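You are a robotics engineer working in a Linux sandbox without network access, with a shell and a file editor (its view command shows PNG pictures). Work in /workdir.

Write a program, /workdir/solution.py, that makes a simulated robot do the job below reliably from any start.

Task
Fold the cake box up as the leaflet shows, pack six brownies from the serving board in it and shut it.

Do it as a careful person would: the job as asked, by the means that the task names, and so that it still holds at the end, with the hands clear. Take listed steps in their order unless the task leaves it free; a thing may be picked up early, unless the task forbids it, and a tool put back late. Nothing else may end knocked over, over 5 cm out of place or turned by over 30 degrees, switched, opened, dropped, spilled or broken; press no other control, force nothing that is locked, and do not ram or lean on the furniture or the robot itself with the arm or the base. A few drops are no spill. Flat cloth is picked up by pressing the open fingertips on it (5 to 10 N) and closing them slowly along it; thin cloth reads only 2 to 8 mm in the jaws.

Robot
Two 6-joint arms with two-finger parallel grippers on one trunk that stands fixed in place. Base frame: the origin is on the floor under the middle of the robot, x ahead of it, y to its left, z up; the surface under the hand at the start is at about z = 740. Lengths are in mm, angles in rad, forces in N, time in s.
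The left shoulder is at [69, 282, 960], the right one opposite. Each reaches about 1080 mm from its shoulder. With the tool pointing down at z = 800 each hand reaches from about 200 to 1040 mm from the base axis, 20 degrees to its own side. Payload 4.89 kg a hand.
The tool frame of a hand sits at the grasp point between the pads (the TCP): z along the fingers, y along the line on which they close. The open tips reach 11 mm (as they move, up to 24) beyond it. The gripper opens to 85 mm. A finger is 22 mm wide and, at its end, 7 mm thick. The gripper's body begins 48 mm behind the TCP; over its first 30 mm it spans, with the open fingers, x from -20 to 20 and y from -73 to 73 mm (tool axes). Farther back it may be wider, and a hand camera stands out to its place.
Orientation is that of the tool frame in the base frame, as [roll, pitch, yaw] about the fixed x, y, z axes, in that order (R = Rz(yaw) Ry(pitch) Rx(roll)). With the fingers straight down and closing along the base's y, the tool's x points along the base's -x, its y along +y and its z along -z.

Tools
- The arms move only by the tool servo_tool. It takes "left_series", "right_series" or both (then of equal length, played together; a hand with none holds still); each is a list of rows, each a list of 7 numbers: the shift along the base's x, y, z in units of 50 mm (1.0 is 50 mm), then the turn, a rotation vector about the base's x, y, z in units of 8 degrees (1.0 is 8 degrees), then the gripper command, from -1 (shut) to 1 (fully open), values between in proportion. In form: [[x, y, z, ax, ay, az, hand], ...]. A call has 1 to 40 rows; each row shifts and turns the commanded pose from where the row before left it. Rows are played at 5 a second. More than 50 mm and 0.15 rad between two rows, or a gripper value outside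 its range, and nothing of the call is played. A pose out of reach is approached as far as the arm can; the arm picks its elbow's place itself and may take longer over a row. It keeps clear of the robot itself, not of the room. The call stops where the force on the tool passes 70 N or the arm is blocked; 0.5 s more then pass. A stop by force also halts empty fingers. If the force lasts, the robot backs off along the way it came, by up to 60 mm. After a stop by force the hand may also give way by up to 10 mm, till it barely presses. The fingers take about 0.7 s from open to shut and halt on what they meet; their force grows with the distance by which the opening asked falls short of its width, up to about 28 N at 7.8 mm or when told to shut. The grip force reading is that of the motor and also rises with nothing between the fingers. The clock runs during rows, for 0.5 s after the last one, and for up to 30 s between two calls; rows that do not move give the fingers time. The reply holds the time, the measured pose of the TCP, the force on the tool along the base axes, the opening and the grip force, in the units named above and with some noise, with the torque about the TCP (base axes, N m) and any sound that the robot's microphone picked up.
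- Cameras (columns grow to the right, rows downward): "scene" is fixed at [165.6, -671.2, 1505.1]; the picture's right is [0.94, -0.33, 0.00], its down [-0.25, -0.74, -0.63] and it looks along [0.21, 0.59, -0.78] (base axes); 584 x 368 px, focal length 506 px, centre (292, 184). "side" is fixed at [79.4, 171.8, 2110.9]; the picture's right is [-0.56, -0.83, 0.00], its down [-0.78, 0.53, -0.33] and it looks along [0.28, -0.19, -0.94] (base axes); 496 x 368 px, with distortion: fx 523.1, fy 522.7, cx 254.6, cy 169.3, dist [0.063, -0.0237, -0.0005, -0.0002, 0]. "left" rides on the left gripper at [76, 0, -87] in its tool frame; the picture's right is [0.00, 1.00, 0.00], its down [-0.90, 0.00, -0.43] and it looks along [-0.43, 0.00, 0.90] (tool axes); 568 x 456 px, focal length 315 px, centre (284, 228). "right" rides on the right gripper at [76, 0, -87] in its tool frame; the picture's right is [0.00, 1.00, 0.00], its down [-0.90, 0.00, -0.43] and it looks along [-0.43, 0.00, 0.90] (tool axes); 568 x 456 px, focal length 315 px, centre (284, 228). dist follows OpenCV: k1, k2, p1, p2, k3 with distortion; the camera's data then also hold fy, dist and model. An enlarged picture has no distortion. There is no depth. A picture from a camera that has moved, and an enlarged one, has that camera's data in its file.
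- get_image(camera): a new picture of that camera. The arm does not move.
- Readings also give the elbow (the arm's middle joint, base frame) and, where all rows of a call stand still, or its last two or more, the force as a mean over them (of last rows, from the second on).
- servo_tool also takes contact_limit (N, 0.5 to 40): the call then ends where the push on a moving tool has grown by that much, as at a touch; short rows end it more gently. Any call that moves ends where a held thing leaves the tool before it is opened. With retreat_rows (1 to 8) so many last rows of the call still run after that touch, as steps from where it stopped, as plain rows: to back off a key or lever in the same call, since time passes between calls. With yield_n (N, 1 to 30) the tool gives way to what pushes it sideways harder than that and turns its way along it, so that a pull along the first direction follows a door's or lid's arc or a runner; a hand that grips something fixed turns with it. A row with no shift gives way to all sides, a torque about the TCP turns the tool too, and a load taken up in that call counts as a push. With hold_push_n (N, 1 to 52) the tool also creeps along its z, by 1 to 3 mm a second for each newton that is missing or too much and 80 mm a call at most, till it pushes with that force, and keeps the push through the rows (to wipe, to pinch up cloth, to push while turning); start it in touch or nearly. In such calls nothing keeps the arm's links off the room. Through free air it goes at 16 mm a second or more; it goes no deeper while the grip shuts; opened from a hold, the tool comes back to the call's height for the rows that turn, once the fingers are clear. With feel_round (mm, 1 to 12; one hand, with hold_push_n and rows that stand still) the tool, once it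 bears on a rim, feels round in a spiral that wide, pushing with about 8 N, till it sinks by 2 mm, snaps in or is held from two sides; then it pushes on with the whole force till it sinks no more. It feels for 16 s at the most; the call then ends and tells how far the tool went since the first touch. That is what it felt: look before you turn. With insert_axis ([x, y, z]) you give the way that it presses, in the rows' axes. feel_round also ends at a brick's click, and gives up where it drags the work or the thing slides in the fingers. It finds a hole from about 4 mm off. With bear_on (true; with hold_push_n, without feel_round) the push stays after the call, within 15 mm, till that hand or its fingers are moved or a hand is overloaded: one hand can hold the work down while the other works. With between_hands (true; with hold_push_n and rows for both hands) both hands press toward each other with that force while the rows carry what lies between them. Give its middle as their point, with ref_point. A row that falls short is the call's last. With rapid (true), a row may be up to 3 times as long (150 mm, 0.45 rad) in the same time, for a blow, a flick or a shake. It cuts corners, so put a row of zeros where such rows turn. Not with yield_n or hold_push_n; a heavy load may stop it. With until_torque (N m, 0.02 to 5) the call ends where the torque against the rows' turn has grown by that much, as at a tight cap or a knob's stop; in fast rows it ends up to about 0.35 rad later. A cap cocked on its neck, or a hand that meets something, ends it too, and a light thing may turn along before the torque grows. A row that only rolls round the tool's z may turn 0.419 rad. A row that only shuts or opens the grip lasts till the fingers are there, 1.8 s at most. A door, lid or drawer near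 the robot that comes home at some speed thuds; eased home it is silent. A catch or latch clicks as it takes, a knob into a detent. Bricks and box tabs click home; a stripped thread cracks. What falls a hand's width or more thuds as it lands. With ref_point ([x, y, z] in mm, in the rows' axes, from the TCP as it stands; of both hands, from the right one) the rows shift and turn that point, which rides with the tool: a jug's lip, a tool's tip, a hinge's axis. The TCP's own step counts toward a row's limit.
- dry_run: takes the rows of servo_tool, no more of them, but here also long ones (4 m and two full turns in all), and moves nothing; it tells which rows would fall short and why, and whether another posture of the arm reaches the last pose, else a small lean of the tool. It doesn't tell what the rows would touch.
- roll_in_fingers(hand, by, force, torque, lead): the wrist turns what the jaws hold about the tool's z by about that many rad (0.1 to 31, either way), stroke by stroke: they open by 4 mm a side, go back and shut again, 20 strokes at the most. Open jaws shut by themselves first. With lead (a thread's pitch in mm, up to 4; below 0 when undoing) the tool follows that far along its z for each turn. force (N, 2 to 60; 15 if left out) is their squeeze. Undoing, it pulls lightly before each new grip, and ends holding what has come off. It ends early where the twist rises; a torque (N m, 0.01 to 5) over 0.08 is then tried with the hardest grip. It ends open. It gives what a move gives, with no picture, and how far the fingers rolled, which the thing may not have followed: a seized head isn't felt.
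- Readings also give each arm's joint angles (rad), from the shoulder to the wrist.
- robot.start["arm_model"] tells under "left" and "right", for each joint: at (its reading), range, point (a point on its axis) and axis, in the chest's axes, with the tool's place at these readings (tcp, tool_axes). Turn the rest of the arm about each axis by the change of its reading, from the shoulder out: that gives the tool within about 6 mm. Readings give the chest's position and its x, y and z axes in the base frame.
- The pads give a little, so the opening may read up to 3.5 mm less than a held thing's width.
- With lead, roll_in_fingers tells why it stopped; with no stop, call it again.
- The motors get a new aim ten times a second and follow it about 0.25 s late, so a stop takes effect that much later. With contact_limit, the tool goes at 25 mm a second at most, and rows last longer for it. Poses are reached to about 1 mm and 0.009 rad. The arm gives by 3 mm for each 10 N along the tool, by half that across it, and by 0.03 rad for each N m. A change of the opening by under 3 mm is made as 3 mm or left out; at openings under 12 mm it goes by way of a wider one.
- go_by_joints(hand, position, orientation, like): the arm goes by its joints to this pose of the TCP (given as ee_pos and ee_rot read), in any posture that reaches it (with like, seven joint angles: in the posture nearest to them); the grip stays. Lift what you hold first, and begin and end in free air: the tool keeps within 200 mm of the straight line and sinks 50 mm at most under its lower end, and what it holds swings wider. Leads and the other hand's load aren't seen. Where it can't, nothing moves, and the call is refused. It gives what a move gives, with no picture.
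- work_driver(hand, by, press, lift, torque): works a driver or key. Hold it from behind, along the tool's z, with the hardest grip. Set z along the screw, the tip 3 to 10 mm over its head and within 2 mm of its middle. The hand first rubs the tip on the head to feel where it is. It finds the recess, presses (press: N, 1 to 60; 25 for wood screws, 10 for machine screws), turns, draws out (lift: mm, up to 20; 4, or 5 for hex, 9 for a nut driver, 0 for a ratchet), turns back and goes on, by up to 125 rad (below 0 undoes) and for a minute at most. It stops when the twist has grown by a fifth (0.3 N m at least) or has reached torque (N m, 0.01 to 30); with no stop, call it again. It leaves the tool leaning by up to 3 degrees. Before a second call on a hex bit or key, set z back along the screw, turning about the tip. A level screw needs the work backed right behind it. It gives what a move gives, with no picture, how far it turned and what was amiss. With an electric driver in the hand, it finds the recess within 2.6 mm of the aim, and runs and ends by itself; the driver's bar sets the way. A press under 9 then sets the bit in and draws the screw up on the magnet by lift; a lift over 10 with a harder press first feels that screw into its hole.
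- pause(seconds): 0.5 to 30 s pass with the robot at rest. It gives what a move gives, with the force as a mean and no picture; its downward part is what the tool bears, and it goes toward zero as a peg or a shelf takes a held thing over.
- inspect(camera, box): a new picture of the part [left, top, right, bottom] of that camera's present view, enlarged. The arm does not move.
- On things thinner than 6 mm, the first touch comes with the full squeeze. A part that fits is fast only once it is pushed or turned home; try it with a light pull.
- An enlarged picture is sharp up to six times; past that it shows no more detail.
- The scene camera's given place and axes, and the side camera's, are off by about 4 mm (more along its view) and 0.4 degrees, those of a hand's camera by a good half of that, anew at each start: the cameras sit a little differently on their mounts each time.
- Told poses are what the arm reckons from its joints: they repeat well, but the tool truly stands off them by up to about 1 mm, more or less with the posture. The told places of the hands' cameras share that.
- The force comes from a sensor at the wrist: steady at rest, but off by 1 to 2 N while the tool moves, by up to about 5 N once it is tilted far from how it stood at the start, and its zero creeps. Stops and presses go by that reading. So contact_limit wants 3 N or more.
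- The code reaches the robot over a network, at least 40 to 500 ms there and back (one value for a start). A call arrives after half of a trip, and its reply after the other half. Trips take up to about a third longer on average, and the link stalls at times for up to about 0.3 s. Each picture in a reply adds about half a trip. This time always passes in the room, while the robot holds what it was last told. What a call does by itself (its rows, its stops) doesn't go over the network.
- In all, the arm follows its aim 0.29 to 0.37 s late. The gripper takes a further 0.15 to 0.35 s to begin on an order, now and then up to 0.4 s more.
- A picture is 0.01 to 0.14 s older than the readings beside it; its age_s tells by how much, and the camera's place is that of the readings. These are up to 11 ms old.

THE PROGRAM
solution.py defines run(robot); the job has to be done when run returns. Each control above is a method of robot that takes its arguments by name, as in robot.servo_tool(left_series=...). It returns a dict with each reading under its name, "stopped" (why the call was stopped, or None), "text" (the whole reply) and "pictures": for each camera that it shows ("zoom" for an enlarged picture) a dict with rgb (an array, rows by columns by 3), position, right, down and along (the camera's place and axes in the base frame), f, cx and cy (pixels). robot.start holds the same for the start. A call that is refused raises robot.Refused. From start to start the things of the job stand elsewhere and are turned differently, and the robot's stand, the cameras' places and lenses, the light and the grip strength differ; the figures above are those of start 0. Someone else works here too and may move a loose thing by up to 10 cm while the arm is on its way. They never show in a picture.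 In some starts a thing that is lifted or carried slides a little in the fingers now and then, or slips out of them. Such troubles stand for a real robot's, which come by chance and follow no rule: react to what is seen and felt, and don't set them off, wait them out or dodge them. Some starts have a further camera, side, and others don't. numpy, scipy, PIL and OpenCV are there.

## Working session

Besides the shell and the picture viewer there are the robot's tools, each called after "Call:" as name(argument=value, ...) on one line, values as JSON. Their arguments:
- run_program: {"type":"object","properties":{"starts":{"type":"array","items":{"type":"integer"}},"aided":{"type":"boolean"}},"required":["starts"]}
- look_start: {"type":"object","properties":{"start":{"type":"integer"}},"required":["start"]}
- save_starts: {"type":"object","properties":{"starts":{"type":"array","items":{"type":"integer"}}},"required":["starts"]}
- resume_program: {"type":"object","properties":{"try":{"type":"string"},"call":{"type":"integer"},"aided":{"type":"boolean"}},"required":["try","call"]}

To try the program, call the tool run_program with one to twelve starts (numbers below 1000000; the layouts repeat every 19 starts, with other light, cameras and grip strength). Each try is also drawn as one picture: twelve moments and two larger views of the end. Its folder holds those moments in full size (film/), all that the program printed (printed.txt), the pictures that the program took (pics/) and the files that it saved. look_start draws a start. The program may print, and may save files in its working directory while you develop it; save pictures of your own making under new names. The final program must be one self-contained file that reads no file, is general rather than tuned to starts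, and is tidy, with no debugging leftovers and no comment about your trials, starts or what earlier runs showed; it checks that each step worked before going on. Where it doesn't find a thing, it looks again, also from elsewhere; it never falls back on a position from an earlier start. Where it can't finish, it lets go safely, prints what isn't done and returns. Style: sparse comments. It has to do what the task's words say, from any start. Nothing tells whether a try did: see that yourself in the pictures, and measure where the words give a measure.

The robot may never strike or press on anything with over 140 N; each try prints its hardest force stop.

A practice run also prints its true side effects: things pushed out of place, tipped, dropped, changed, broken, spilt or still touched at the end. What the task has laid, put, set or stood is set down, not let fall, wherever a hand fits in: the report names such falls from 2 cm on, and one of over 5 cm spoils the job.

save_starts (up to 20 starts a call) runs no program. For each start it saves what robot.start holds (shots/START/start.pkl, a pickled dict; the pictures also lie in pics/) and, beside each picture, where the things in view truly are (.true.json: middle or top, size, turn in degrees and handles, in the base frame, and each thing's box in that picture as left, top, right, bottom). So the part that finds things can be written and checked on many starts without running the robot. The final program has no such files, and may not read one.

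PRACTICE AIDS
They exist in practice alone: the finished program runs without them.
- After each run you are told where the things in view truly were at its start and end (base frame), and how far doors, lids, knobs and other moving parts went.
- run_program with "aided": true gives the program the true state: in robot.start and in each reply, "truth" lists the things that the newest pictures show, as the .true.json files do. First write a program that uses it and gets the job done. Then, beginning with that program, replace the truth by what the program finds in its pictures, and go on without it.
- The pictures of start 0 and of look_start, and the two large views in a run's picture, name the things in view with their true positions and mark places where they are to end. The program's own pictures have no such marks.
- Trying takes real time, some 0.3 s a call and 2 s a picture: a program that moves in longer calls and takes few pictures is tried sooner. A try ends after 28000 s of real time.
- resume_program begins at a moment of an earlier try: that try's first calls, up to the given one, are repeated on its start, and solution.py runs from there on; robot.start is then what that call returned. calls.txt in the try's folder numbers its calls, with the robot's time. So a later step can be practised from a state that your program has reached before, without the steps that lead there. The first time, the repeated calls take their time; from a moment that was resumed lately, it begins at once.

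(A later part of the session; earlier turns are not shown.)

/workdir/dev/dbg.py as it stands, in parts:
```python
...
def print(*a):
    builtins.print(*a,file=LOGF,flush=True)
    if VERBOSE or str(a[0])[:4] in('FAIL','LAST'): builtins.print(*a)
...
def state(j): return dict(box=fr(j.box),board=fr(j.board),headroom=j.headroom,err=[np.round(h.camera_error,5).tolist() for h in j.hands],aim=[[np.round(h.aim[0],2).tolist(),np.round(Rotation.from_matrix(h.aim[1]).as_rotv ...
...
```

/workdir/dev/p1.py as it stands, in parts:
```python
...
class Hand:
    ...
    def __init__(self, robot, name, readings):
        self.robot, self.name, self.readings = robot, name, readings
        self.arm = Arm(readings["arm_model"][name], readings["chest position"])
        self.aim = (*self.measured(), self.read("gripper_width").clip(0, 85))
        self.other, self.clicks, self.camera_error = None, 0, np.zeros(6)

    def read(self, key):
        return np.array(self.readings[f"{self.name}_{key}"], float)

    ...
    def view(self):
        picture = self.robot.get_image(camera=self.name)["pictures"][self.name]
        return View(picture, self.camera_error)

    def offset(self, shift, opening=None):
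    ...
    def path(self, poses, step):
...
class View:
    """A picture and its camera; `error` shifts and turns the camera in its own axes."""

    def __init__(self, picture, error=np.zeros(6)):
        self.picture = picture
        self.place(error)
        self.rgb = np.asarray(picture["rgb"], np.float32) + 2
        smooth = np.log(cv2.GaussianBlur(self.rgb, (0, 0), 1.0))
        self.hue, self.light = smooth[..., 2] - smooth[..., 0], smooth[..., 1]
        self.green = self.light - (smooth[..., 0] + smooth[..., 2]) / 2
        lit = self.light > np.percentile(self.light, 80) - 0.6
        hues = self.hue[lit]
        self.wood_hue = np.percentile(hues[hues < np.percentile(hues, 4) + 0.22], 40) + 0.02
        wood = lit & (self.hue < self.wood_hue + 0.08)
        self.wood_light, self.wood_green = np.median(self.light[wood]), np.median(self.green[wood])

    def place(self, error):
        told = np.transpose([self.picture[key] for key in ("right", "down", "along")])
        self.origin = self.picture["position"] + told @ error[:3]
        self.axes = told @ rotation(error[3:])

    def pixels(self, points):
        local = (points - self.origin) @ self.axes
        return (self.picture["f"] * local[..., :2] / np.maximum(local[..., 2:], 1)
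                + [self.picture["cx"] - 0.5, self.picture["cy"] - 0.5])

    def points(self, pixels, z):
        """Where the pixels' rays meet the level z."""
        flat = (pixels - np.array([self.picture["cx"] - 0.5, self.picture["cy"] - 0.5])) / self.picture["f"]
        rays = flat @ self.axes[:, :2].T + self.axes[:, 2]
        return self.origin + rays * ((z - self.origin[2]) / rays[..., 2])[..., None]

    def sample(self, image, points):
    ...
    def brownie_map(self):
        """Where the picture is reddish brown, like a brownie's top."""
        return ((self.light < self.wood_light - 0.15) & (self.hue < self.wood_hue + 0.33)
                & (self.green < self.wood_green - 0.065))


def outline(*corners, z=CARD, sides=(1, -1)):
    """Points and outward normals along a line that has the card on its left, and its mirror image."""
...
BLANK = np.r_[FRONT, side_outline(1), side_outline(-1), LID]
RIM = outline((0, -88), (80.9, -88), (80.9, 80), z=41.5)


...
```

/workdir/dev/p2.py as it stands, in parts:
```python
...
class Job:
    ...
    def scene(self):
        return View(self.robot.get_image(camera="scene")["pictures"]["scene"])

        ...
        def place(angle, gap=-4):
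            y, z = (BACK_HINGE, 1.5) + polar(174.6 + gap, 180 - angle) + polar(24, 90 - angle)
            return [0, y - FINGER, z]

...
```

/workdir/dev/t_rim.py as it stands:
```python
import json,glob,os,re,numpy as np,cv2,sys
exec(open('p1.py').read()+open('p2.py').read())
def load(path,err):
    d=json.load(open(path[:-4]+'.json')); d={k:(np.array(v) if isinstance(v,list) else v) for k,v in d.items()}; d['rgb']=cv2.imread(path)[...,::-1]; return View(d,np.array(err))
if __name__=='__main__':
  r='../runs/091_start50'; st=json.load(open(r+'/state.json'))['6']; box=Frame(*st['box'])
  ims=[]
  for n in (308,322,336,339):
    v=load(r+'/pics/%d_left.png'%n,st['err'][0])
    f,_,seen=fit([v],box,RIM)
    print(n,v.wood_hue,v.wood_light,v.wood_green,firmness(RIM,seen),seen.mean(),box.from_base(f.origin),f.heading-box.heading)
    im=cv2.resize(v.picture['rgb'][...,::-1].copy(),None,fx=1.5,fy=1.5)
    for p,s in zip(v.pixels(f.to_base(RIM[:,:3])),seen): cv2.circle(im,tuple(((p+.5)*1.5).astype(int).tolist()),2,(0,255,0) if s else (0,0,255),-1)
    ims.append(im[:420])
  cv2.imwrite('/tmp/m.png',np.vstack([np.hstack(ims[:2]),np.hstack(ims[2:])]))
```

View /tmp/m.png

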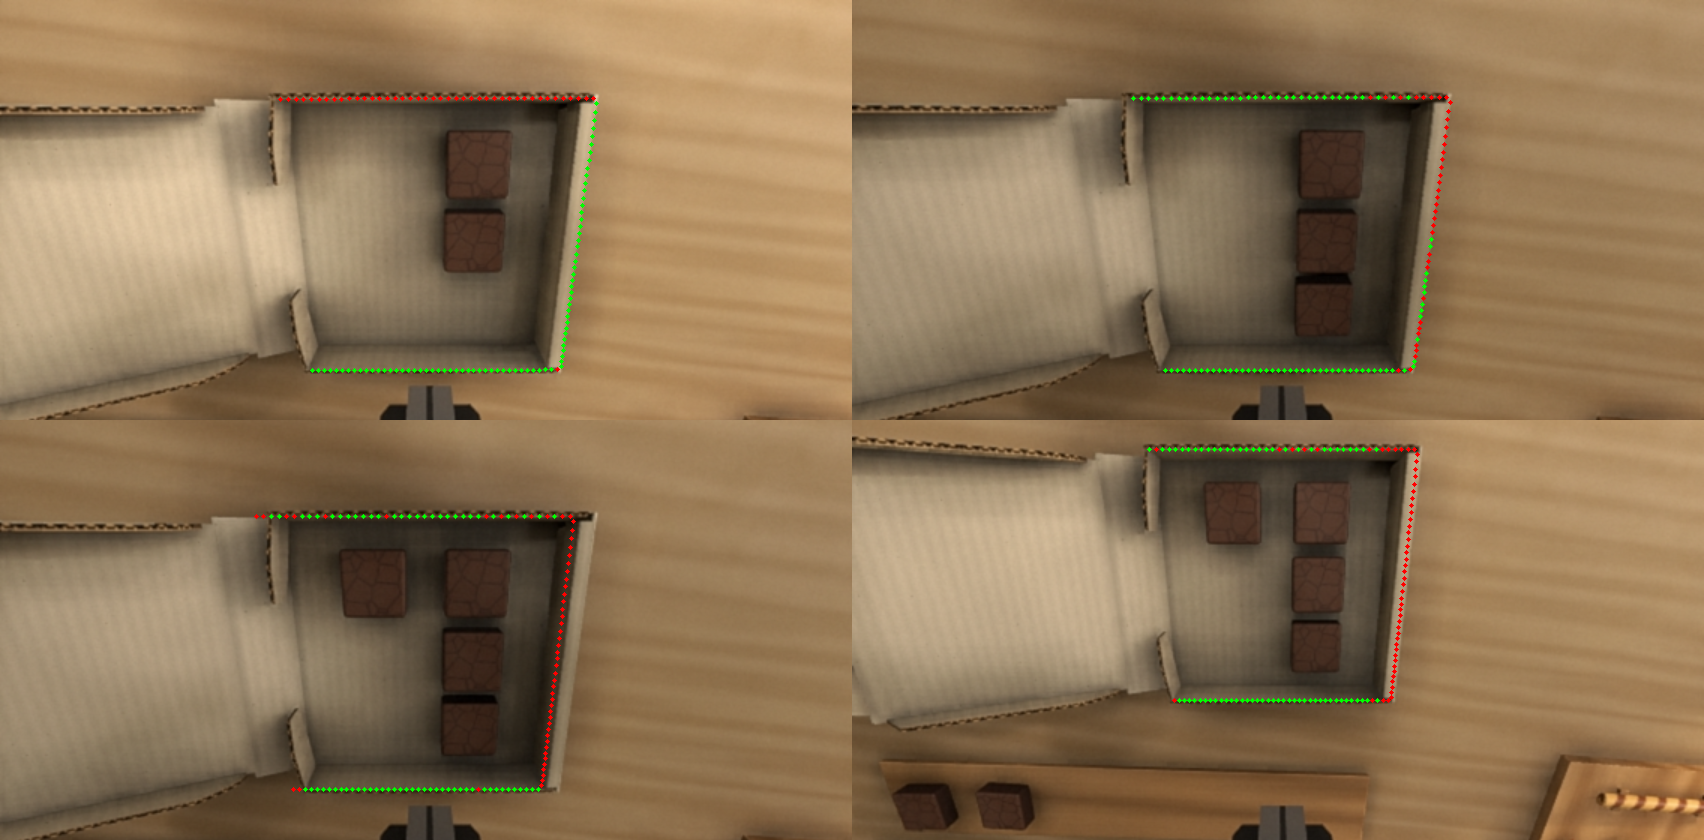

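```bash
cd /workdir/dev; ls ../runs | wc -l; du -sh ../runs; cat > t_wood.py <<'E'
from t_rim import *
import pickle
from multiprocessing import Pool
def one(p):
    v=load(p,np.zeros(6))
    lit = v.light > np.percentile(v.light, 80) - 0.6
    h=np.histogram(v.hue[lit],bins=np.arange(-1.6,0.6,0.01))[0]/v.hue.size
    return p,v.wood_hue,v.wood_light,v.wood_green,h
ps=[p for r in sorted(glob.glob('../runs/0[89]*')) for p in sorted(glob.glob(r+'/pics/*.png')) if 'side' not in p and '/000_' not in p]
print(len(ps))
R=Pool(4).map(one,ps); pickle.dump(R,open('/tmp/wood.pkl','wb'))
from collections import defaultdict
G=defaultdict(list)
for p,a,b,c,h in R: G[(p.split('/')[2],p.split('_')[-1][:-4])].append(a)
for k,a in G.items():
    a=np.array(a)
    if len(a)>5: print(k[0],k[1][0],len(a),'med %.2f min %+.2f max %+.2f'%(np.median(a),a.min()-np.median(a),a.max()-np.median(a)))
E
nproc; time python t_wood.py | tail -70
```

```text
134
1.3G	../runs
2
937
084_start29 l 14 med -0.61 min -0.17 max +0.03
084_start29 r 21 med -0.60 min -0.17 max +0.02
084_start30 r 9 med -0.60 min -0.00 max +0.01
084_start30 l 28 med -0.57 min -0.09 max +0.05
084_start31 r 7 med -0.56 min -0.03 max +0.01
084_start31 l 30 med -0.56 min -0.15 max +0.04
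084_start32 r 11 med -0.57 min -0.06 max +0.01
084_start32 l 23 med -0.60 min -0.12 max +0.03
084_start35 l 15 med -0.53 min -0.16 max +0.03
084_start35 r 19 med -0.58 min -0.16 max +0.03
084_start37 r 6 med -0.58 min -0.01 max +0.02
084_start37 l 32 med -0.52 min -0.17 max +0.03
086_start37 l 20 med -0.57 min -0.10 max +0.08
087_start38 l 12 med -0.53 min -0.02 max +0.04
087_start39 l 11 med -0.69 min -0.07 max +0.04
087_start39 r 24 med -0.56 min -0.13 max +0.03
087_start40 r 6 med -0.54 min -0.02 max +0.01
087_start40 l 33 med -0.63 min -0.13 max +0.04
087_start41 r 7 med -0.63 min -0.04 max +0.00
087_start41 l 27 med -0.64 min -0.13 max +0.02
087_start43 r 7 med -0.60 min -0.04 max +0.03
087_start43 l 32 med -0.57 min -0.17 max +0.07
087_start44 r 9 med -0.54 min -0.02 max +0.01
087_start44 l 28 med -0.56 min -0.13 max +0.04
087_start45 l 7 med -0.58 min -0.02 max +0.04
087_start45 r 9 med -0.56 min -0.01 max +0.02
087_start46 r 17 med -0.64 min -0.14 max +0.03
087_start46 l 17 med -0.62 min -0.04 max +0.01
087_start47 r 7 med -0.62 min -0.00 max +0.01
087_start47 l 9 med -0.52 min -0.04 max +0.02
091_start42 l 27 med -0.58 min -0.12 max +0.01
091_start42 r 12 med -0.58 min -0.07 max +0.02
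091_start45 l 12 med -0.59 min -0.12 max +0.05
091_start45 r 24 med -0.56 min -0.18 max +0.03
091_start47 l 27 med -0.55 min -0.12 max +0.06
091_start47 r 12 med -0.61 min -0.06 max +0.02
091_start48 l 14 med -0.55 min -0.18 max +0.03
091_start48 r 25 med -0.58 min -0.16 max +0.04
091_start49 l 54 med -0.63 min -0.23 max +0.04
091_start49 r 7 med -0.63 min -0.00 max +0.02
091_start50 s 10 med -0.69 min -0.02 max +0.01
091_start50 l 32 med -0.70 min -0.14 max +0.09
091_start50 r 7 med -0.68 min -0.02 max +0.01
091_start51 l 31 med -0.43 min -0.16 max +0.03
091_start51 r 10 med -0.45 min -0.05 max +0.04
091_start52 l 26 med -0.54 min -0.14 max +0.05
091_start52 r 10 med -0.55 min -0.07 max +0.03
091_start53 l 19 med -0.52 min -0.06 max +0.02
091_start53 r 20 med -0.62 min -0.13 max +0.04
091_start54 l 16 med -0.53 min -0.14 max +0.04
091_start54 r 20 med -0.53 min -0.16 max +0.03
real	0m9.805s
user	0m16.531s
sys	0m2.349s
```

```bash
cd /workdir/dev; cat > t_h.py <<'E'
import pickle,numpy as np,cv2
R=pickle.load(open('/tmp/wood.pkl','rb'))
ims=[]
for key in [('091_start50','left'),('091_start49','left'),('091_start48','right'),('084_start37','left'),('091_start50','scene'),('091_start51','left')]:
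    rows=[]
    for p,a,b,c,h in R:
        if key[0] in p and key[1] in p:
            im=np.clip(np.sqrt(h/0.06),0,1)[None,:,None]*np.ones((8,1,3))*255
            im=cv2.resize(im.astype(np.uint8),None,fx=4,fy=1,interpolation=0); x=int((a+1.6)*400); im[:,x-1:x+1]=(0,0,255); rows.append(im[:,150:750])
    im=np.vstack(rows)[:440]; im=np.vstack([im,np.full((444-len(im),600,3),60,np.uint8)]); ims.append(im)
cv2.imwrite('/tmp/m.png',np.vstack([np.hstack(ims[:3]),np.hstack(ims[3:])]))
E
python t_h.py
```

```text
(no output)
```

View /tmp/m.png

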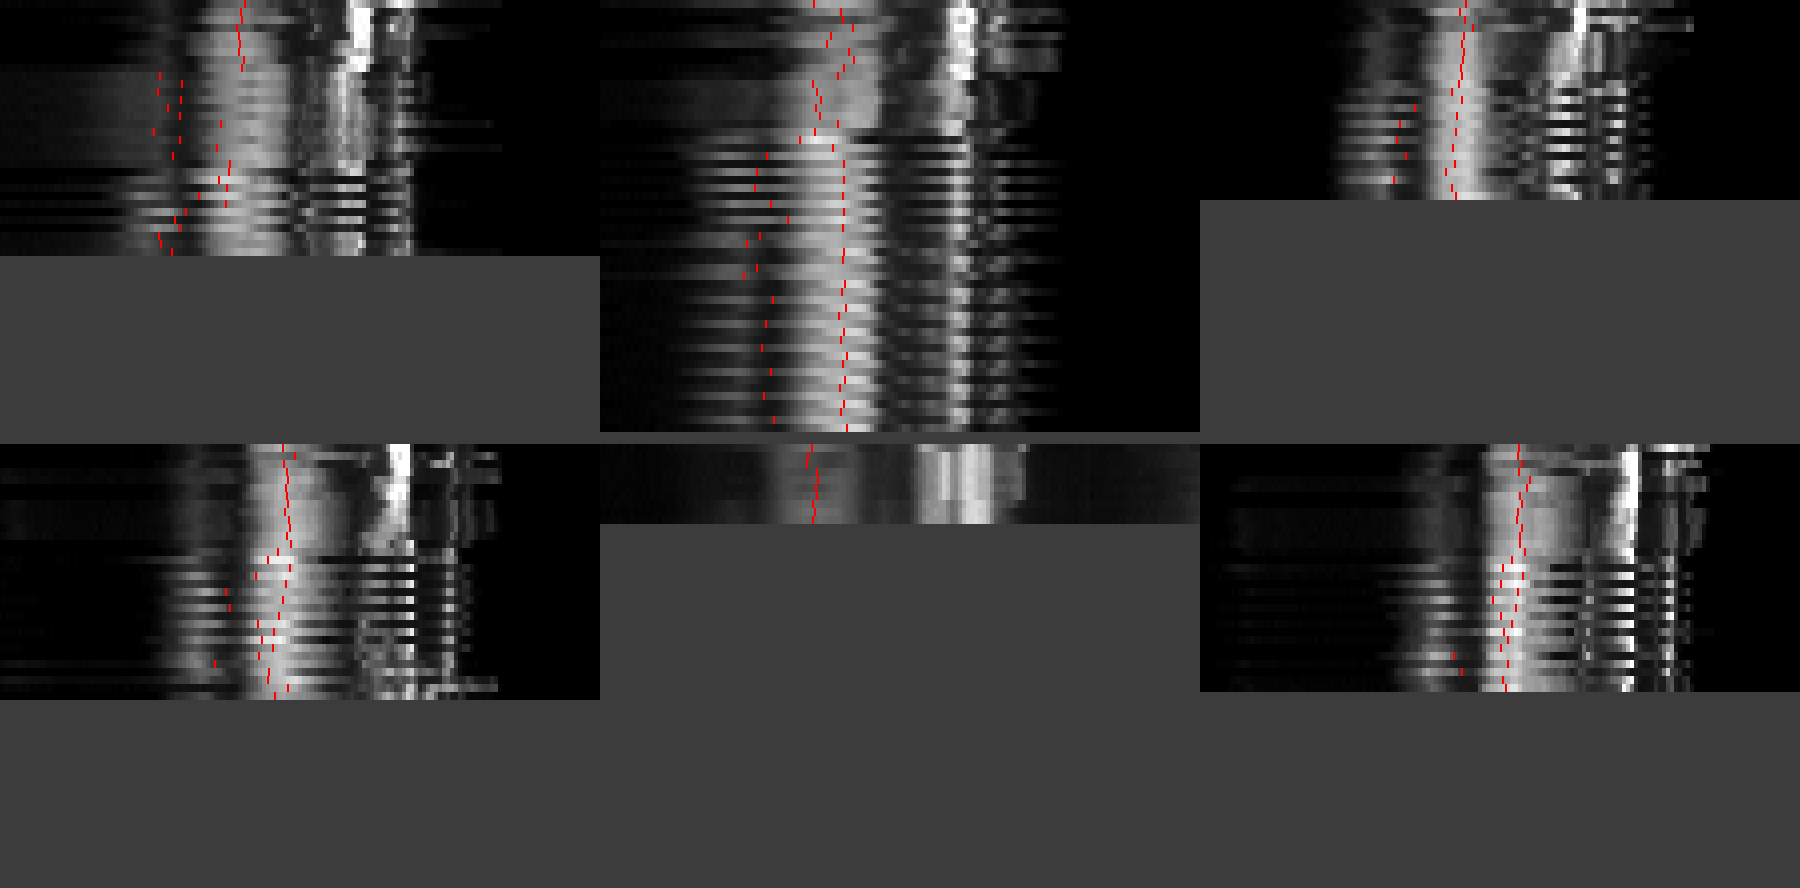

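```bash
cd /workdir/dev; cat > t_wood2.py <<'E'
from t_rim import *
import pickle
from multiprocessing import Pool
def one(p):
    v=load(p,np.zeros(6))
    lit = v.light > np.percentile(v.light, 80) - 0.6
    return p,v.wood_hue,np.histogram(v.hue[lit],bins=np.arange(-1.6,0.6,0.01))[0]/lit.sum()
ps=[p for r in sorted(glob.glob('../runs/0[789]*')) for p in sorted(glob.glob(r+'/pics/*.png')) if 'side' not in p and 'zoom' not in p and '/000_' not in p]
ps+=[p for p in glob.glob('../shots/*/pics/*scene.png')]
print(len(ps))
R=Pool(2).map(one,ps); pickle.dump(R,open('/tmp/wood2.pkl','wb'))
E
python t_wood2.py; cat > t_wood3.py <<'E'
import pickle,numpy as np
from collections import defaultdict
from scipy.ndimage import gaussian_filter1d as gf
R=pickle.load(open('/tmp/wood2.pkl','rb')); x=np.arange(-1.6,0.59,0.01)[:len(R[0][2])]+0.005
G=defaultdict(list)
key=lambda p:(p.split('/')[2],p.split('_')[-1][:-4])
for p,a,h in R: G[key(p)].append(a)
ref={k:np.percentile(a,60) for k,a in G.items()}
def est(h,k,s):
    d=gf(h,s); i=np.argmax(d*np.exp(-k*x)); c=x[i]
    for _ in range(3):
        w=h*(abs(x-c)<0.12); c=(w*x).sum()/w.sum()
    return c
for k in (0,1.5,2,2.5,3,3.5,4,5):
  for s in (4,6,8):
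    e=np.array([est(h,k,s)-ref[key(p)] for p,a,h in R])
    print(k,s,'med %.3f sd %.3f  low %d high %d  min %.2f max %.2f'%(np.median(e),e.std(),(e<-.08).sum(),(e>.1).sum(),e.min(),e.max()))
E
python t_wood3.py
```

```text
997
0 4 med 0.043 sd 0.154  low 0 high 460  min -0.06 max 0.43
0 6 med 0.038 sd 0.153  low 0 high 442  min -0.06 max 0.41
0 8 med 0.035 sd 0.153  low 0 high 434  min -0.06 max 0.41
1.5 4 med 0.012 sd 0.145  low 0 high 311  min -0.06 max 0.40
1.5 6 med 0.011 sd 0.143  low 0 high 279  min -0.06 max 0.40
1.5 8 med 0.011 sd 0.143  low 0 high 274  min -0.06 max 0.40
2 4 med 0.008 sd 0.133  low 1 high 235  min -0.19 max 0.40
2 6 med 0.007 sd 0.131  low 0 high 219  min -0.06 max 0.40
2 8 med 0.007 sd 0.131  low 0 high 215  min -0.06 max 0.40
2.5 4 med 0.006 sd 0.123  low 2 high 190  min -0.19 max 0.40
2.5 6 med 0.005 sd 0.114  low 1 high 153  min -0.18 max 0.40
2.5 8 med 0.005 sd 0.112  low 1 high 142  min -0.17 max 0.40
3 4 med 0.004 sd 0.107  low 3 high 134  min -0.20 max 0.40
3 6 med 0.004 sd 0.098  low 3 high 106  min -0.20 max 0.40
3 8 med 0.004 sd 0.097  low 3 high 99  min -0.20 max 0.40
3.5 4 med 0.004 sd 0.094  low 3 high 98  min -0.20 max 0.40
3.5 6 med 0.003 sd 0.085  low 3 high 74  min -0.20 max 0.40
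3.5 8 med 0.003 sd 0.083  low 3 high 69  min -0.20 max 0.40
4 4 med 0.003 sd 0.080  low 15 high 60  min -0.22 max 0.37
4 6 med 0.003 sd 0.072  low 10 high 48  min -0.21 max 0.37
4 8 med 0.002 sd 0.065  low 7 high 37  min -0.20 max 0.40
5 4 med 0.001 sd 0.054  low 40 high 14  min -0.22 max 0.36
5 6 med 0.001 sd 0.049  low 33 high 10  min -0.22 max 0.36
5 8 med 0.001 sd 0.046  low 31 high 8  min -0.22 max 0.36
```

```bash
cd /workdir/dev; cat >> t_wood3.py <<'E'
print('----')
def q(h,f): return np.interp(f,np.cumsum(h)/h.sum(),x+0.005)
def est2(h,lo,hi,f,n,p0):
    c=q(h,p0)
    for _ in range(n): c=q(h*((x>c-lo)&(x<c+hi)),f)
    return c
e=np.array([a-ref[key(p)] for p,a,h in R]); print('old low %d high %d'%((e<-.08).sum(),(e>.1).sum()))
for p0 in (.04,.08,.12):
 for lo,hi in ((.1,.15),(.1,.2),(.05,.2),(.3,.2),(.1,.24)):
  for f in (.4,.5):
    e=np.array([est2(h,lo,hi,f,4,p0)-ref[key(p)] for p,a,h in R])
    print(p0,lo,hi,f,'med %.3f sd %.3f  low %d high %d  min %.2f max %.2f'%(np.median(e),e.std(),(e<-.08).sum(),(e>.1).sum(),e.min(),e.max()))
E
python t_wood3.py | sed -n '/----/,$p'
```

```text
----
old low 95 high 0
0.04 0.1 0.15 0.4 med -0.016 sd 0.074  low 171 high 0  min -0.28 max 0.06
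0.04 0.1 0.15 0.5 med 0.001 sd 0.049  low 64 high 2  min -0.24 max 0.20
0.04 0.1 0.2 0.4 med -0.010 sd 0.024  low 0 high 3  min -0.07 max 0.24
0.04 0.1 0.2 0.5 med 0.007 sd 0.044  low 0 high 27  min -0.05 max 0.29
0.04 0.05 0.2 0.4 med 0.003 sd 0.039  low 0 high 21  min -0.06 max 0.27
0.04 0.05 0.2 0.5 med 0.028 sd 0.062  low 0 high 96  min -0.04 max 0.31
0.04 0.3 0.2 0.4 med -0.017 sd 0.024  low 6 high 1  min -0.11 max 0.21
0.04 0.3 0.2 0.5 med -0.000 sd 0.034  low 0 high 13  min -0.06 max 0.26
0.04 0.1 0.24 0.4 med -0.006 sd 0.047  low 0 high 27  min -0.07 max 0.29
0.04 0.1 0.24 0.5 med 0.017 sd 0.079  low 0 high 117  min -0.05 max 0.36
0.08 0.1 0.15 0.4 med -0.013 sd 0.058  low 88 high 0  min -0.27 max 0.07
0.08 0.1 0.15 0.5 med 0.003 sd 0.040  low 32 high 4  min -0.24 max 0.23
0.08 0.1 0.2 0.4 med -0.010 sd 0.026  low 0 high 4  min -0.07 max 0.24
0.08 0.1 0.2 0.5 med 0.007 sd 0.048  low 0 high 33  min -0.05 max 0.31
0.08 0.05 0.2 0.4 med 0.004 sd 0.044  low 0 high 28  min -0.06 max 0.30
0.08 0.05 0.2 0.5 med 0.029 sd 0.070  low 0 high 120  min -0.04 max 0.34
0.08 0.3 0.2 0.4 med -0.017 sd 0.024  low 5 high 1  min -0.11 max 0.22
0.08 0.3 0.2 0.5 med -0.000 sd 0.036  low 0 high 14  min -0.06 max 0.26
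0.08 0.1 0.24 0.4 med -0.006 sd 0.051  low 0 high 33  min -0.07 max 0.30
0.08 0.1 0.24 0.5 med 0.017 sd 0.082  low 0 high 128  min -0.05 max 0.37
0.12 0.1 0.15 0.4 med -0.013 sd 0.048  low 55 high 2  min -0.25 max 0.30
0.12 0.1 0.15 0.5 med 0.003 sd 0.036  low 15 high 7  min -0.22 max 0.31
0.12 0.1 0.2 0.4 med -0.010 sd 0.031  low 0 high 9  min -0.07 max 0.30
0.12 0.1 0.2 0.5 med 0.007 sd 0.051  low 0 high 41  min -0.05 max 0.31
0.12 0.05 0.2 0.4 med 0.004 sd 0.055  low 0 high 47  min -0.06 max 0.33
0.12 0.05 0.2 0.5 med 0.031 sd 0.076  low 0 high 136  min -0.04 max 0.39
0.12 0.3 0.2 0.4 med -0.017 sd 0.028  low 5 high 3  min -0.11 max 0.29
0.12 0.3 0.2 0.5 med -0.000 sd 0.038  low 0 high 15  min -0.06 max 0.30
0.12 0.1 0.24 0.4 med -0.006 sd 0.059  low 0 high 42  min -0.07 max 0.36
0.12 0.1 0.24 0.5 med 0.017 sd 0.087  low 0 high 134  min -0.05 max 0.38
```

```bash
cd /workdir/dev; cat > t_wood4.py <<'E'
exec(open('t_wood3.py').read().split("for k in (0,")[0])
def q(h,f): return np.interp(f,np.cumsum(h)/h.sum(),x+0.005)
def est2(h,lo,hi,f,n,p0):
    c=q(h,p0)
    for _ in range(n): c=q(h*((x>c-lo)&(x<c+hi)),f)
    return c
for lo,hi,f,n in ((.1,.2,.4,4),(.1,.19,.4,4),(.1,.2,.4,3),(.1,.2,.35,4),(.12,.2,.35,4),(.12,.21,.35,4),(.1,.2,.4,2)):
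    e=np.array([est2(h,lo,hi,f,n,.04)-ref[key(p)] for p,a,h in R])
    print(lo,hi,f,n,'med %.3f sd %.3f'%(np.median(e),e.std()),np.sort(e)[[0,1,2,5,10,-10,-5,-3,-2,-1]].round(2),[R[i][0][8:] for i in np.argsort(e)[-3:]])
E
python t_wood4.py
```

```text
0.1 0.2 0.4 4 med -0.010 sd 0.024 [-0.07 -0.07 -0.07 -0.06 -0.05  0.06  0.08  0.12  0.13  0.24] ['087_start45/pics/011_left.png', '091_start45/pics/017_left.png', '087_start43/pics/018_left.png']
0.1 0.19 0.4 4 med -0.011 sd 0.024 [-0.15 -0.1  -0.08 -0.07 -0.05  0.06  0.07  0.08  0.09  0.23] ['087_start45/pics/011_left.png', '091_start45/pics/017_left.png', '087_start43/pics/018_left.png']
0.1 0.2 0.4 3 med -0.011 sd 0.024 [-0.15 -0.13 -0.1  -0.08 -0.07  0.06  0.07  0.07  0.08  0.21] ['087_start45/pics/011_left.png', '091_start45/pics/017_left.png', '087_start43/pics/018_left.png']
0.1 0.2 0.35 4 med -0.018 sd 0.024 [-0.16 -0.16 -0.14 -0.1  -0.07  0.05  0.06  0.06  0.06  0.22] ['086_start37/pics/260_left.png', '091_start45/pics/017_left.png', '087_start43/pics/018_left.png']
0.12 0.2 0.35 4 med -0.019 sd 0.025 [-0.17 -0.17 -0.15 -0.11 -0.08  0.04  0.05  0.06  0.06  0.21] ['091_start50/pics/308_left.png', '086_start37/pics/260_left.png', '087_start43/pics/018_left.png']
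0.12 0.21 0.35 4 med -0.018 sd 0.024 [-0.16 -0.15 -0.12 -0.08 -0.07  0.05  0.06  0.06  0.06  0.22] ['091_start45/pics/017_left.png', '091_start50/pics/146_left.png', '087_start43/pics/018_left.png']
0.1 0.2 0.4 2 med -0.013 sd 0.034 [-0.19 -0.19 -0.18 -0.17 -0.15  0.05  0.05  0.06  0.07  0.11] ['091_start45/pics/017_left.png', '086_start37/pics/260_left.png', '087_start43/pics/018_left.png']
```

```bash
cd /workdir; cat dev/x_tr.py dev/x_roll.py; grep -H "boxmove" runs/0[789]*/log.txt | head -30; grep -c "search" runs/0[89]*/log.txt | awk -F: '$2>1'; grep -H "left the tool" runs/0[789]*/log.txt | cut -c1-120| head -20
```

```text
def _tr(h,r,*a):
    import sys
    f=sys._getframe(2)
    if f.f_code.co_name in TRACE:
        j=f.f_locals['self']; q=j.box.from_base(h.tip()); F=h.read('contact_force')@j.box.axes
        print('   ',h.robot.n,h.name[0],q,'w%.1f g%.1f'%(h.read('gripper_width'),h.read('grasp_force')),np.round(F),h.robot.angles())
after(Hand,'move',_tr)
TRACE=['fold_ear','roll_front','crease_front','pack_one','tuck_in']
def _eo(s,r,view,sg,end):
    ears = [s.box.shifted(sg * SIDE_HINGE, end * EAR_HINGE, turn * sg * end * s.box.side) for turn in (-15, -9, -3, 3)]
    light = np.log(view.sample(view.rgb, np.vstack([ear.patch(-sg * np.arange(6, 37), np.arange(-6, 7), 40) for ear in ears])).sum(2))
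    print('  earcheck',sg,end,r,'%.2f'%np.median(np.abs(light[:, 6:] + light[:, :-6] - 2 * light[:, 3:-3]), 1).max())
after(Job,'ear_is_in',_eo)
_s=search
def search(*a):
    r=_s(*a); print('  search %.2f'%r[0],fr(r[1])); return r
after(Hand,'view',lambda h,r,*a:setattr(Job,'_last',r))
def _shut(s,r):
    lines = s.box.patch(np.arange(-70, 71, 4), np.arange(-92, -65), 43)
    profile = np.median(np.log(s._last.sample(s._last.rgb, lines)), 1)
    print('  shut?',r,'%.2f'%np.abs(profile[3:] - profile[:-3]).max())
after(Job,'is_shut',_shut)
_lf=Job.lies_flat
def _lf2(s,view,edges):
    print('  flat? %.2f'%find_edges(view, s.box, edges, 2)[0].mean()); return _lf(s,view,edges)
Job.lies_flat=_lf2
_n=Spy.note
def _note(s,r):
    old=s.__dict__.get('allb'); _n(s,r)
    b=s.now.get('cake box')
    if b and r.get('truth'):
        c=np.array(b['centre'][:2])
        if old is not None and np.linalg.norm(c-old)>12: print('  boxmove',s.n,old,c)
        s.allb=c
    for line in r.get('text','').split('\n'):
        if 'someone' in line.lower() or 'slip' in line.lower(): print('  TEXT',s.n,line[:150])
Spy.note=_note
runs/084_start29/log.txt:  boxmove 48 [618. 172.] [526.  87.]
runs/084_start29/log.txt:  boxmove 163 [528.  88.] [590. 148.]
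runs/084_start29/log.txt:  boxmove 165 [591. 148.] [540.  99.]
runs/084_start29/log.txt:  boxmove 167 [540.  99.] [528.  88.]
runs/084_start30/log.txt:  boxmove 61 [ 425. -106.] [456.  -5.]
runs/084_start30/log.txt:  boxmove 167 [456.  -6.] [463. -93.]
runs/084_start30/log.txt:  boxmove 169 [463. -93.] [458. -22.]
runs/084_start31/log.txt:  boxmove 50 [531. -14.] [656. 106.]
runs/084_start31/log.txt:  boxmove 165 [658. 108.] [601.  42.]
runs/084_start31/log.txt:  boxmove 167 [601.  42.] [648.  96.]
runs/084_start32/log.txt:  boxmove 48 [741. 199.] [722. 163.]
runs/084_start32/log.txt:  boxmove 163 [723. 165.] [668.  98.]
runs/084_start32/log.txt:  boxmove 165 [668.  98.] [713. 153.]
runs/084_start35/log.txt:  boxmove 48 [672. 213.] [598. 125.]
runs/084_start35/log.txt:  boxmove 163 [599. 127.] [659. 187.]
runs/084_start35/log.txt:  boxmove 165 [659. 187.] [610. 137.]
runs/084_start35/log.txt:  boxmove 167 [610. 137.] [599. 127.]
runs/084_start37/log.txt:  boxmove 48 [721. 200.] [651. 163.]
runs/084_start37/log.txt:  boxmove 164 [652. 166.] [591. 104.]
runs/084_start37/log.txt:  boxmove 166 [591. 104.] [641. 155.]
runs/087_start38/log.txt:  boxmove 57 [373. -55.] [352.  57.]
runs/087_start39/log.txt:  boxmove 48 [568.  19.] [592.  50.]
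runs/087_start39/log.txt:  boxmove 107 [595.  51.] [608.  66.]
runs/087_start39/log.txt:  boxmove 161 [602.  61.] [656. 130.]
runs/087_start39/log.txt:  boxmove 163 [656. 130.] [613.  74.]
runs/087_start39/log.txt:  boxmove 204 [611.  71.] [602.  61.]
runs/087_start40/log.txt:  boxmove 50 [569.  34.] [651.  94.]
runs/087_start40/log.txt:  boxmove 156 [652.  95.] [589.  35.]
runs/087_start40/log.txt:  boxmove 158 [589.  35.] [641.  85.]
runs/087_start41/log.txt:  boxmove 48 [662. 134.] [646. 104.]
runs/091_start49/log.txt:2
runs/091_start50/log.txt:10
runs/072_start25/log.txt:  STOP 130 stopped in row 6 (left hand): the held thing left the tool; the commanded pose is no
runs/073_start25/log.txt:  STOP 142 stopped in row 5 (left hand): the held thing left the tool; the commanded pose is no
runs/075_start25/log.txt:  STOP 143 stopped in row 5 (left hand): the held thing left the tool; the commanded pose is no
runs/075_start25/log.txt:  STOP 154 stopped in row 4 (left hand): the held thing left the tool; the commanded pose is no
runs/076_start25/log.txt:  STOP 127 stopped in row 4 (left hand): the held thing left the tool; the commanded pose is no
runs/076_start25/log.txt:  STOP 153 stopped in row 3 (left hand): the held thing left the tool; the commanded pose is no
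runs/080_start25/log.txt:  STOP 133 stopped in row 5 (left hand): the held thing left the tool; the commanded pose is no
runs/080_start25/log.txt:  STOP 134 stopped in row 6 (left hand): the held thing left the tool; the commanded pose is no
runs/084_start29/log.txt:  STOP 289 stopped in row 8 (left hand): the held thing left the tool; the commanded pose is no
runs/084_start30/log.txt:  STOP 238 stopped in row 8 (left hand): the held thing left the tool; the commanded pose is no
runs/084_start31/log.txt:  STOP 223 stopped in row 8 (left hand): the held thing left the tool; the commanded pose is no
runs/084_start31/log.txt:  STOP 224 stopped in row 5 (left hand): the held thing left the tool; the commanded pose is no
runs/084_start32/log.txt:  STOP 309 stopped in row 5 (left hand): the held thing left the tool; the commanded pose is no
runs/084_start35/log.txt:  STOP 234 stopped in row 8 (right hand): the held thing left the tool; the commanded pose is n
runs/084_start35/log.txt:  STOP 235 stopped in row 5 (right hand): the held thing left the tool; the commanded pose is n
runs/084_start35/log.txt:  STOP 248 stopped in row 8 (right hand): the held thing left the tool; the commanded pose is n
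runs/084_start35/log.txt:  STOP 287 stopped in row 8 (left hand): the held thing left the tool; the commanded pose is no
runs/084_start35/log.txt:  STOP 310 stopped in row 5 (right hand): the held thing left the tool; the commanded pose is n
runs/084_start37/log.txt:  STOP 132 stopped in row 5 (left hand): the held thing left the tool; the commanded pose is no
runs/084_start37/log.txt:  STOP 145 stopped in row 6 (left hand): the held thing left the tool; the commanded pose is no
```

```bash
cd /workdir/dev; cp p1.py p1_091.py; cp p2.py p2_091.py; python - <<'E'
s=open('p1.py').read()
old=s[s.index('    """A picture and its camera; `error`'):s.index('    def place(self, error)')]
new='''    """A picture and its camera; `error` shifts and turns the camera in its own axes.

    `wood_hues` are the table's hues in that camera's earlier pictures.
    """

    def __init__(self, picture, error=np.zeros(6), wood_hues=()):
        self.picture = picture
        self.place(error)
        self.rgb = np.asarray(picture["rgb"], np.float32) + 2
        smooth = np.log(cv2.GaussianBlur(self.rgb, (0, 0), 1.0))
        self.hue, self.light = smooth[..., 2] - smooth[..., 0], smooth[..., 1]
        self.green = self.light - (smooth[..., 0] + smooth[..., 2]) / 2
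        lit = self.light > np.percentile(self.light, 80) - 0.6
        # The table is the warmest of the colours that fill much of the picture.
        hues = self.hue[lit]
        hue = np.percentile(hues, 4)
        for _ in range(4):
            hue = np.percentile(hues[(hues > hue - 0.1) & (hues < hue + 0.2)], 40)
        self.wood_hues = [*wood_hues, hue + 0.01]
        self.wood_hue = np.median(self.wood_hues)
        wood = lit & (np.abs(self.hue - self.wood_hue) < 0.08)
        self.wood_light, self.wood_green = np.median(self.light[wood]), np.median(self.green[wood])

'''
s=s.replace(old,new)
s=s.replace('''        self.other, self.clicks, self.camera_error = None, 0, np.zeros(6)
''','''        self.other, self.clicks = None, 0
        self.camera_error, self.wood_hues = np.zeros(6), []
''')
s=s.replace('''        return View(picture, self.camera_error)
''','''        view = View(picture, self.camera_error, self.wood_hues)
        self.wood_hues = view.wood_hues
        return view
''')
s=s.replace('''RIM = outline((0, -88), (80.9, -88), (80.9, 80), z=41.5)
''','''FRONT_RIM = outline((0, -88), (80.9, -88), z=41.5)
RIM = np.r_[FRONT_RIM, outline((80.9, -88), (80.9, 80), z=41.5)]
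''')
open('p1.py','w').write(s)
E
cat > t_reg.py <<'E'
import json,glob,os,numpy as np,cv2,sys
from multiprocessing import Pool
def mod(a,b):
    d={}; exec(open(a).read()+open(b).read(),d); return d
O=mod('p1_091.py','p2_091.py'); N=mod('p1.py','p2.py')
def pic(path):
    d=json.load(open(path[:-4]+'.json')); d={k:(np.array(v) if isinstance(v,list) else v) for k,v in d.items()}; d['rgb']=cv2.imread(path)[...,::-1]; return d
def one(r):
    S=json.load(open(r+'/state.json')); out=[]
    if '6' not in S: return r,out
    st=S['6']; W={'left':[],'right':[]}
    calls=[l.split() for l in open(r+'/calls.txt')]; gi=[int(c[0]) for c in calls if c[-1]=='get_image']
    pics=[p for p in sorted(glob.glob(r+'/pics/*.png')) if not os.path.basename(p).startswith('000')]
    for n,p in zip(gi,pics):
        if 'scene' in p: continue
        h='left' if 'left' in p else 'right'; d=pic(p); e=np.array(st['err'][h=='right'])
        vn=N['View'](d,e,W[h]); W[h]=vn.wood_hues
        if n<=st['call'] and n>30: continue
        vo=O['View'](d,e); row=[]
        for M,v in((O,vo),(N,vn)):
            j=M['Job'].__new__(M['Job']); j.box=M['Frame'](*st['box']); j.board=M['Frame'](*st['board'])
            B=M['find_brownies'](v,j.floor)
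            f=M['firmness'](M['RIM'],M['fit']([v],j.box,M['RIM'])[2]) if n>30 and abs(d['position'][2]-1060)<25 else (M['firmness'](M['BLANK'],M['fit']([v],M['Frame'](*S['1']['box']),M['BLANK'])[2]) if n<=30 else -1)
            row.append((np.array([b.origin for b in B]).reshape(-1,3),f))
        out.append((os.path.basename(p),n,row))
    return r,out
for r,out in Pool(2).map(one,sorted(glob.glob('../runs/091*')+glob.glob('../runs/08[47]*'))):
    s=''; dm=0; rim=[];bl=[]
    for p,n,((a,fa),(b,fb)) in out:
        if len(a)!=len(b): s+=' %s:%d>%d'%(p[:5],len(a),len(b))
        for x in a:
            if len(b) and np.linalg.norm(b-x,axis=1).min()<15 and n>30: dm=max(dm,np.linalg.norm(b-x,axis=1).min())
        if n>30 and fa>-.5: rim.append('%.0f>%.0f'%(fa,fb))
        if n<=30: bl.append(fb-fa)
    if out: print(r[8:],'d%.1f'%dm,s,'|',' '.join(rim),'| blank %.0f..%.0f'%(min(bl),max(bl)))
E
time python t_reg.py
```

```text
084_start29 d0.8  | 20>22 10>10 25>26 29>26 31>22 27>25 30>28 30>28 27>27 | blank -0..0
084_start30 d0.4  291_l:4>3 | 28>28 8>6 25>25 27>27 31>29 30>27 30>28 28>24 19>18 | blank -1..2
084_start31 d0.8  | 27>17 0>0 26>16 30>27 28>27 30>22 9>12 3>22 24>24 | blank -1..4
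084_start32 d3.9  | 28>28 9>9 28>28 30>30 29>28 30>30 32>30 28>29 23>24 | blank -1..2
084_start35 d0.4  030_l:2>3 343_l:1>2 | 27>27 10>10 30>30 31>31 33>33 31>29 30>27 29>24 27>27 | blank 0..0
084_start37 d0.2  257_l:3>2 | 32>32 9>9 27>27 28>24 29>27 29>26 30>30 33>25 9>8 0>10 0>0 22>21 5>3 6>6 | blank -0..0
087_start39 d0.6  | 27>27 10>10 31>31 32>33 32>30 30>33 28>28 28>18 27>27 | blank 0..2
087_start40 d0.3  018_l:0>1 | 25>25 9>9 27>30 29>28 25>29 28>30 28>24 31>30 30>27 31>30 25>19 27>21 27>19 26>19 | blank -1..2
087_start41 d0.5  | 33>33 8>8 26>28 30>30 29>26 28>30 30>30 32>32 29>29 | blank -3..1
087_start43 d0.3  007_r:4>5 018_l:4>2 | 29>24 9>9 27>28 28>28 31>31 27>27 27>25 28>28 9>7 27>27 27>27 18>25 | blank -46..0
087_start44 d0.3  018_l:3>2 | 25>22 7>4 24>23 29>26 27>27 24>24 27>26 27>23 6>6 30>19 5>5 | blank -2..1
087_start46 d0.4  | 30>30 9>9 30>30 27>27 32>32 30>30 30>28 29>26 27>28 | blank -1..7
091_start42 d0.3  370_r:3>1 405_r:1>0 | 24>27 10>9 28>30 28>30 25>26 26>24 27>27 27>26 16>16 | blank -2..2
091_start45 d0.4  316_r:6>4 | 30>30 8>8 31>31 30>30 28>28 30>28 28>28 33>33 25>27 | blank -1..4
091_start47 d0.4  345_r:4>3 | 23>17 0>0 28>28 28>27 30>26 28>25 28>27 40>29 0>0 29>26 29>29 | blank -13..3
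091_start48 d0.4  | 26>26 9>9 25>24 30>27 27>27 24>22 22>19 29>28 9>7 28>27 28>30 | blank -1..4
091_start49 d0.6  029_l:4>3 279_l:3>2 351_l:1>0 354_l:1>0 367_l:1>0 448_l:3>2 | 30>30 11>10 0>0 0>0 0>0 0>-0 0>0 0>0 0>0 0>0 0>0 0>0 0>0 0>0 0>0 0>0 0>0 0>0 0>0 0>0 0>0 0>0 0>0 0>-0 0>0 | blank -2..1
091_start50 d1.5  006_r:3>2 | 28>23 2>3 30>17 28>24 11>27 -0>17 | blank -3..2
091_start51 d0.4  373_l:4>2 | 30>30 9>9 25>25 32>32 30>30 30>30 30>28 32>28 11>10 33>32 30>30 15>24 | blank -1..1
091_start52 d0.3  | 25>26 0>0 32>33 26>26 31>27 26>27 30>27 29>28 28>28 | blank -26..5
091_start53 d0.4  | 22>20 10>5 22>21 20>22 16>24 23>22 18>22 13>18 8>7 24>22 25>24 | blank -3..1
091_start54 d0.3  317_r:3>4 | 20>20 10>10 24>25 23>23 30>26 27>25 28>25 29>27 30>30 | blank -0..0
real	0m55.427s
user	1m45.351s
sys	0m0.992s
```

```bash
cd /workdir/dev; cat > t_v.py <<'E'
import json,glob,os,numpy as np,cv2,sys
exec(open('t_reg.py').read().split('def one')[0])
ims=[]
for r,names in [('091_start42',['370_r','405_r']),('091_start51',['373_l']),('091_start49',['351_l']),('091_start45',['316_r']),('084_start37',['257_l']),('087_start43',['018_l']),('091_start52',[]),('091_start47',[])]:
    r='../runs/'+r; W={'left':[],'right':[]}
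    for p in sorted(glob.glob(r+'/pics/*.png')):
        b=os.path.basename(p)
        if b.startswith('000') or 'scene' in p: continue
        h=b[4:-4]; d=pic(p); v=N['View'](d,np.zeros(6),W[h]); W[h]=v.wood_hues
        if b[:5] in names:
            o=O['View'](d); print(r,b,'old %.2f %.2f %.3f new %.2f %.2f %.3f'%(o.wood_hue,o.wood_light,o.wood_green,v.wood_hue,v.wood_light,v.wood_green))
            if len(ims)<6:
                im=d['rgb'][...,::-1].copy(); im[v.brownie_map()&~o.brownie_map()]=(0,255,0); im[~v.brownie_map()&o.brownie_map()]=(255,0,0); ims.append(im)
    print(r,np.round(W['left'][:7],2),np.round(W['right'][:7],2))
cv2.imwrite('/tmp/m.png',np.vstack([np.hstack(ims[:3]),np.hstack(ims[3:])]))
E
python t_v.py
```

```text
../runs/091_start42 370_right.png old -0.62 4.66 0.068 new -0.58 4.77 0.065
../runs/091_start42 405_right.png old -0.58 4.67 0.064 new -0.58 4.67 0.063
../runs/091_start42 [-0.6  -0.6  -0.61 -0.63 -0.59 -0.59 -0.59] [-0.58 -0.58 -0.58 -0.61 -0.57 -0.56 -0.55]
../runs/091_start51 373_left.png old -0.47 4.74 0.063 new -0.42 4.83 0.060
../runs/091_start51 [-0.43 -0.44 -0.37 -0.43 -0.4  -0.4  -0.43] [-0.42 -0.46 -0.45 -0.45 -0.46 -0.45 -0.45]
../runs/091_start49 351_left.png old -0.82 4.54 0.112 new -0.63 4.69 0.091
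../runs/091_start49 [-0.64 -0.63 -0.58 -0.59 -0.63 -0.65 -0.61] [-0.6  -0.63 -0.61 -0.62 -0.61 -0.61 -0.58]
../runs/091_start45 316_right.png old -0.58 4.77 0.073 new -0.56 4.81 0.072
../runs/091_start45 [-0.6  -0.59 -0.6  -0.44 -0.61 -0.6  -0.58] [-0.54 -0.57 -0.56 -0.49 -0.57 -0.57 -0.55]
../runs/084_start37 257_left.png old -0.50 4.70 0.068 new -0.50 4.71 0.068
../runs/084_start37 [-0.52 -0.44 -0.52 -0.51 -0.5  -0.51 -0.51] [-0.59 -0.54 -0.59 -0.59 -0.59 -0.59]
../runs/087_start43 018_left.png old -0.50 5.19 0.054 new -0.44 5.25 0.048
../runs/087_start43 [-0.55 -0.32 -0.58 -0.54 -0.54 -0.55 -0.57] [-0.6  -0.57 -0.62 -0.6  -0.6  -0.61 -0.63]
../runs/091_start52 [-0.54 -0.54 -0.45 -0.54 -0.54 -0.54 -0.54] [-0.48 -0.55 -0.47 -0.55 -0.56 -0.57 -0.56]
../runs/091_start47 [-0.52 -0.52 -0.51 -0.52 -0.49 -0.5  -0.52] [-0.59 -0.62 -0.61 -0.62 -0.62 -0.62 -0.61]
```

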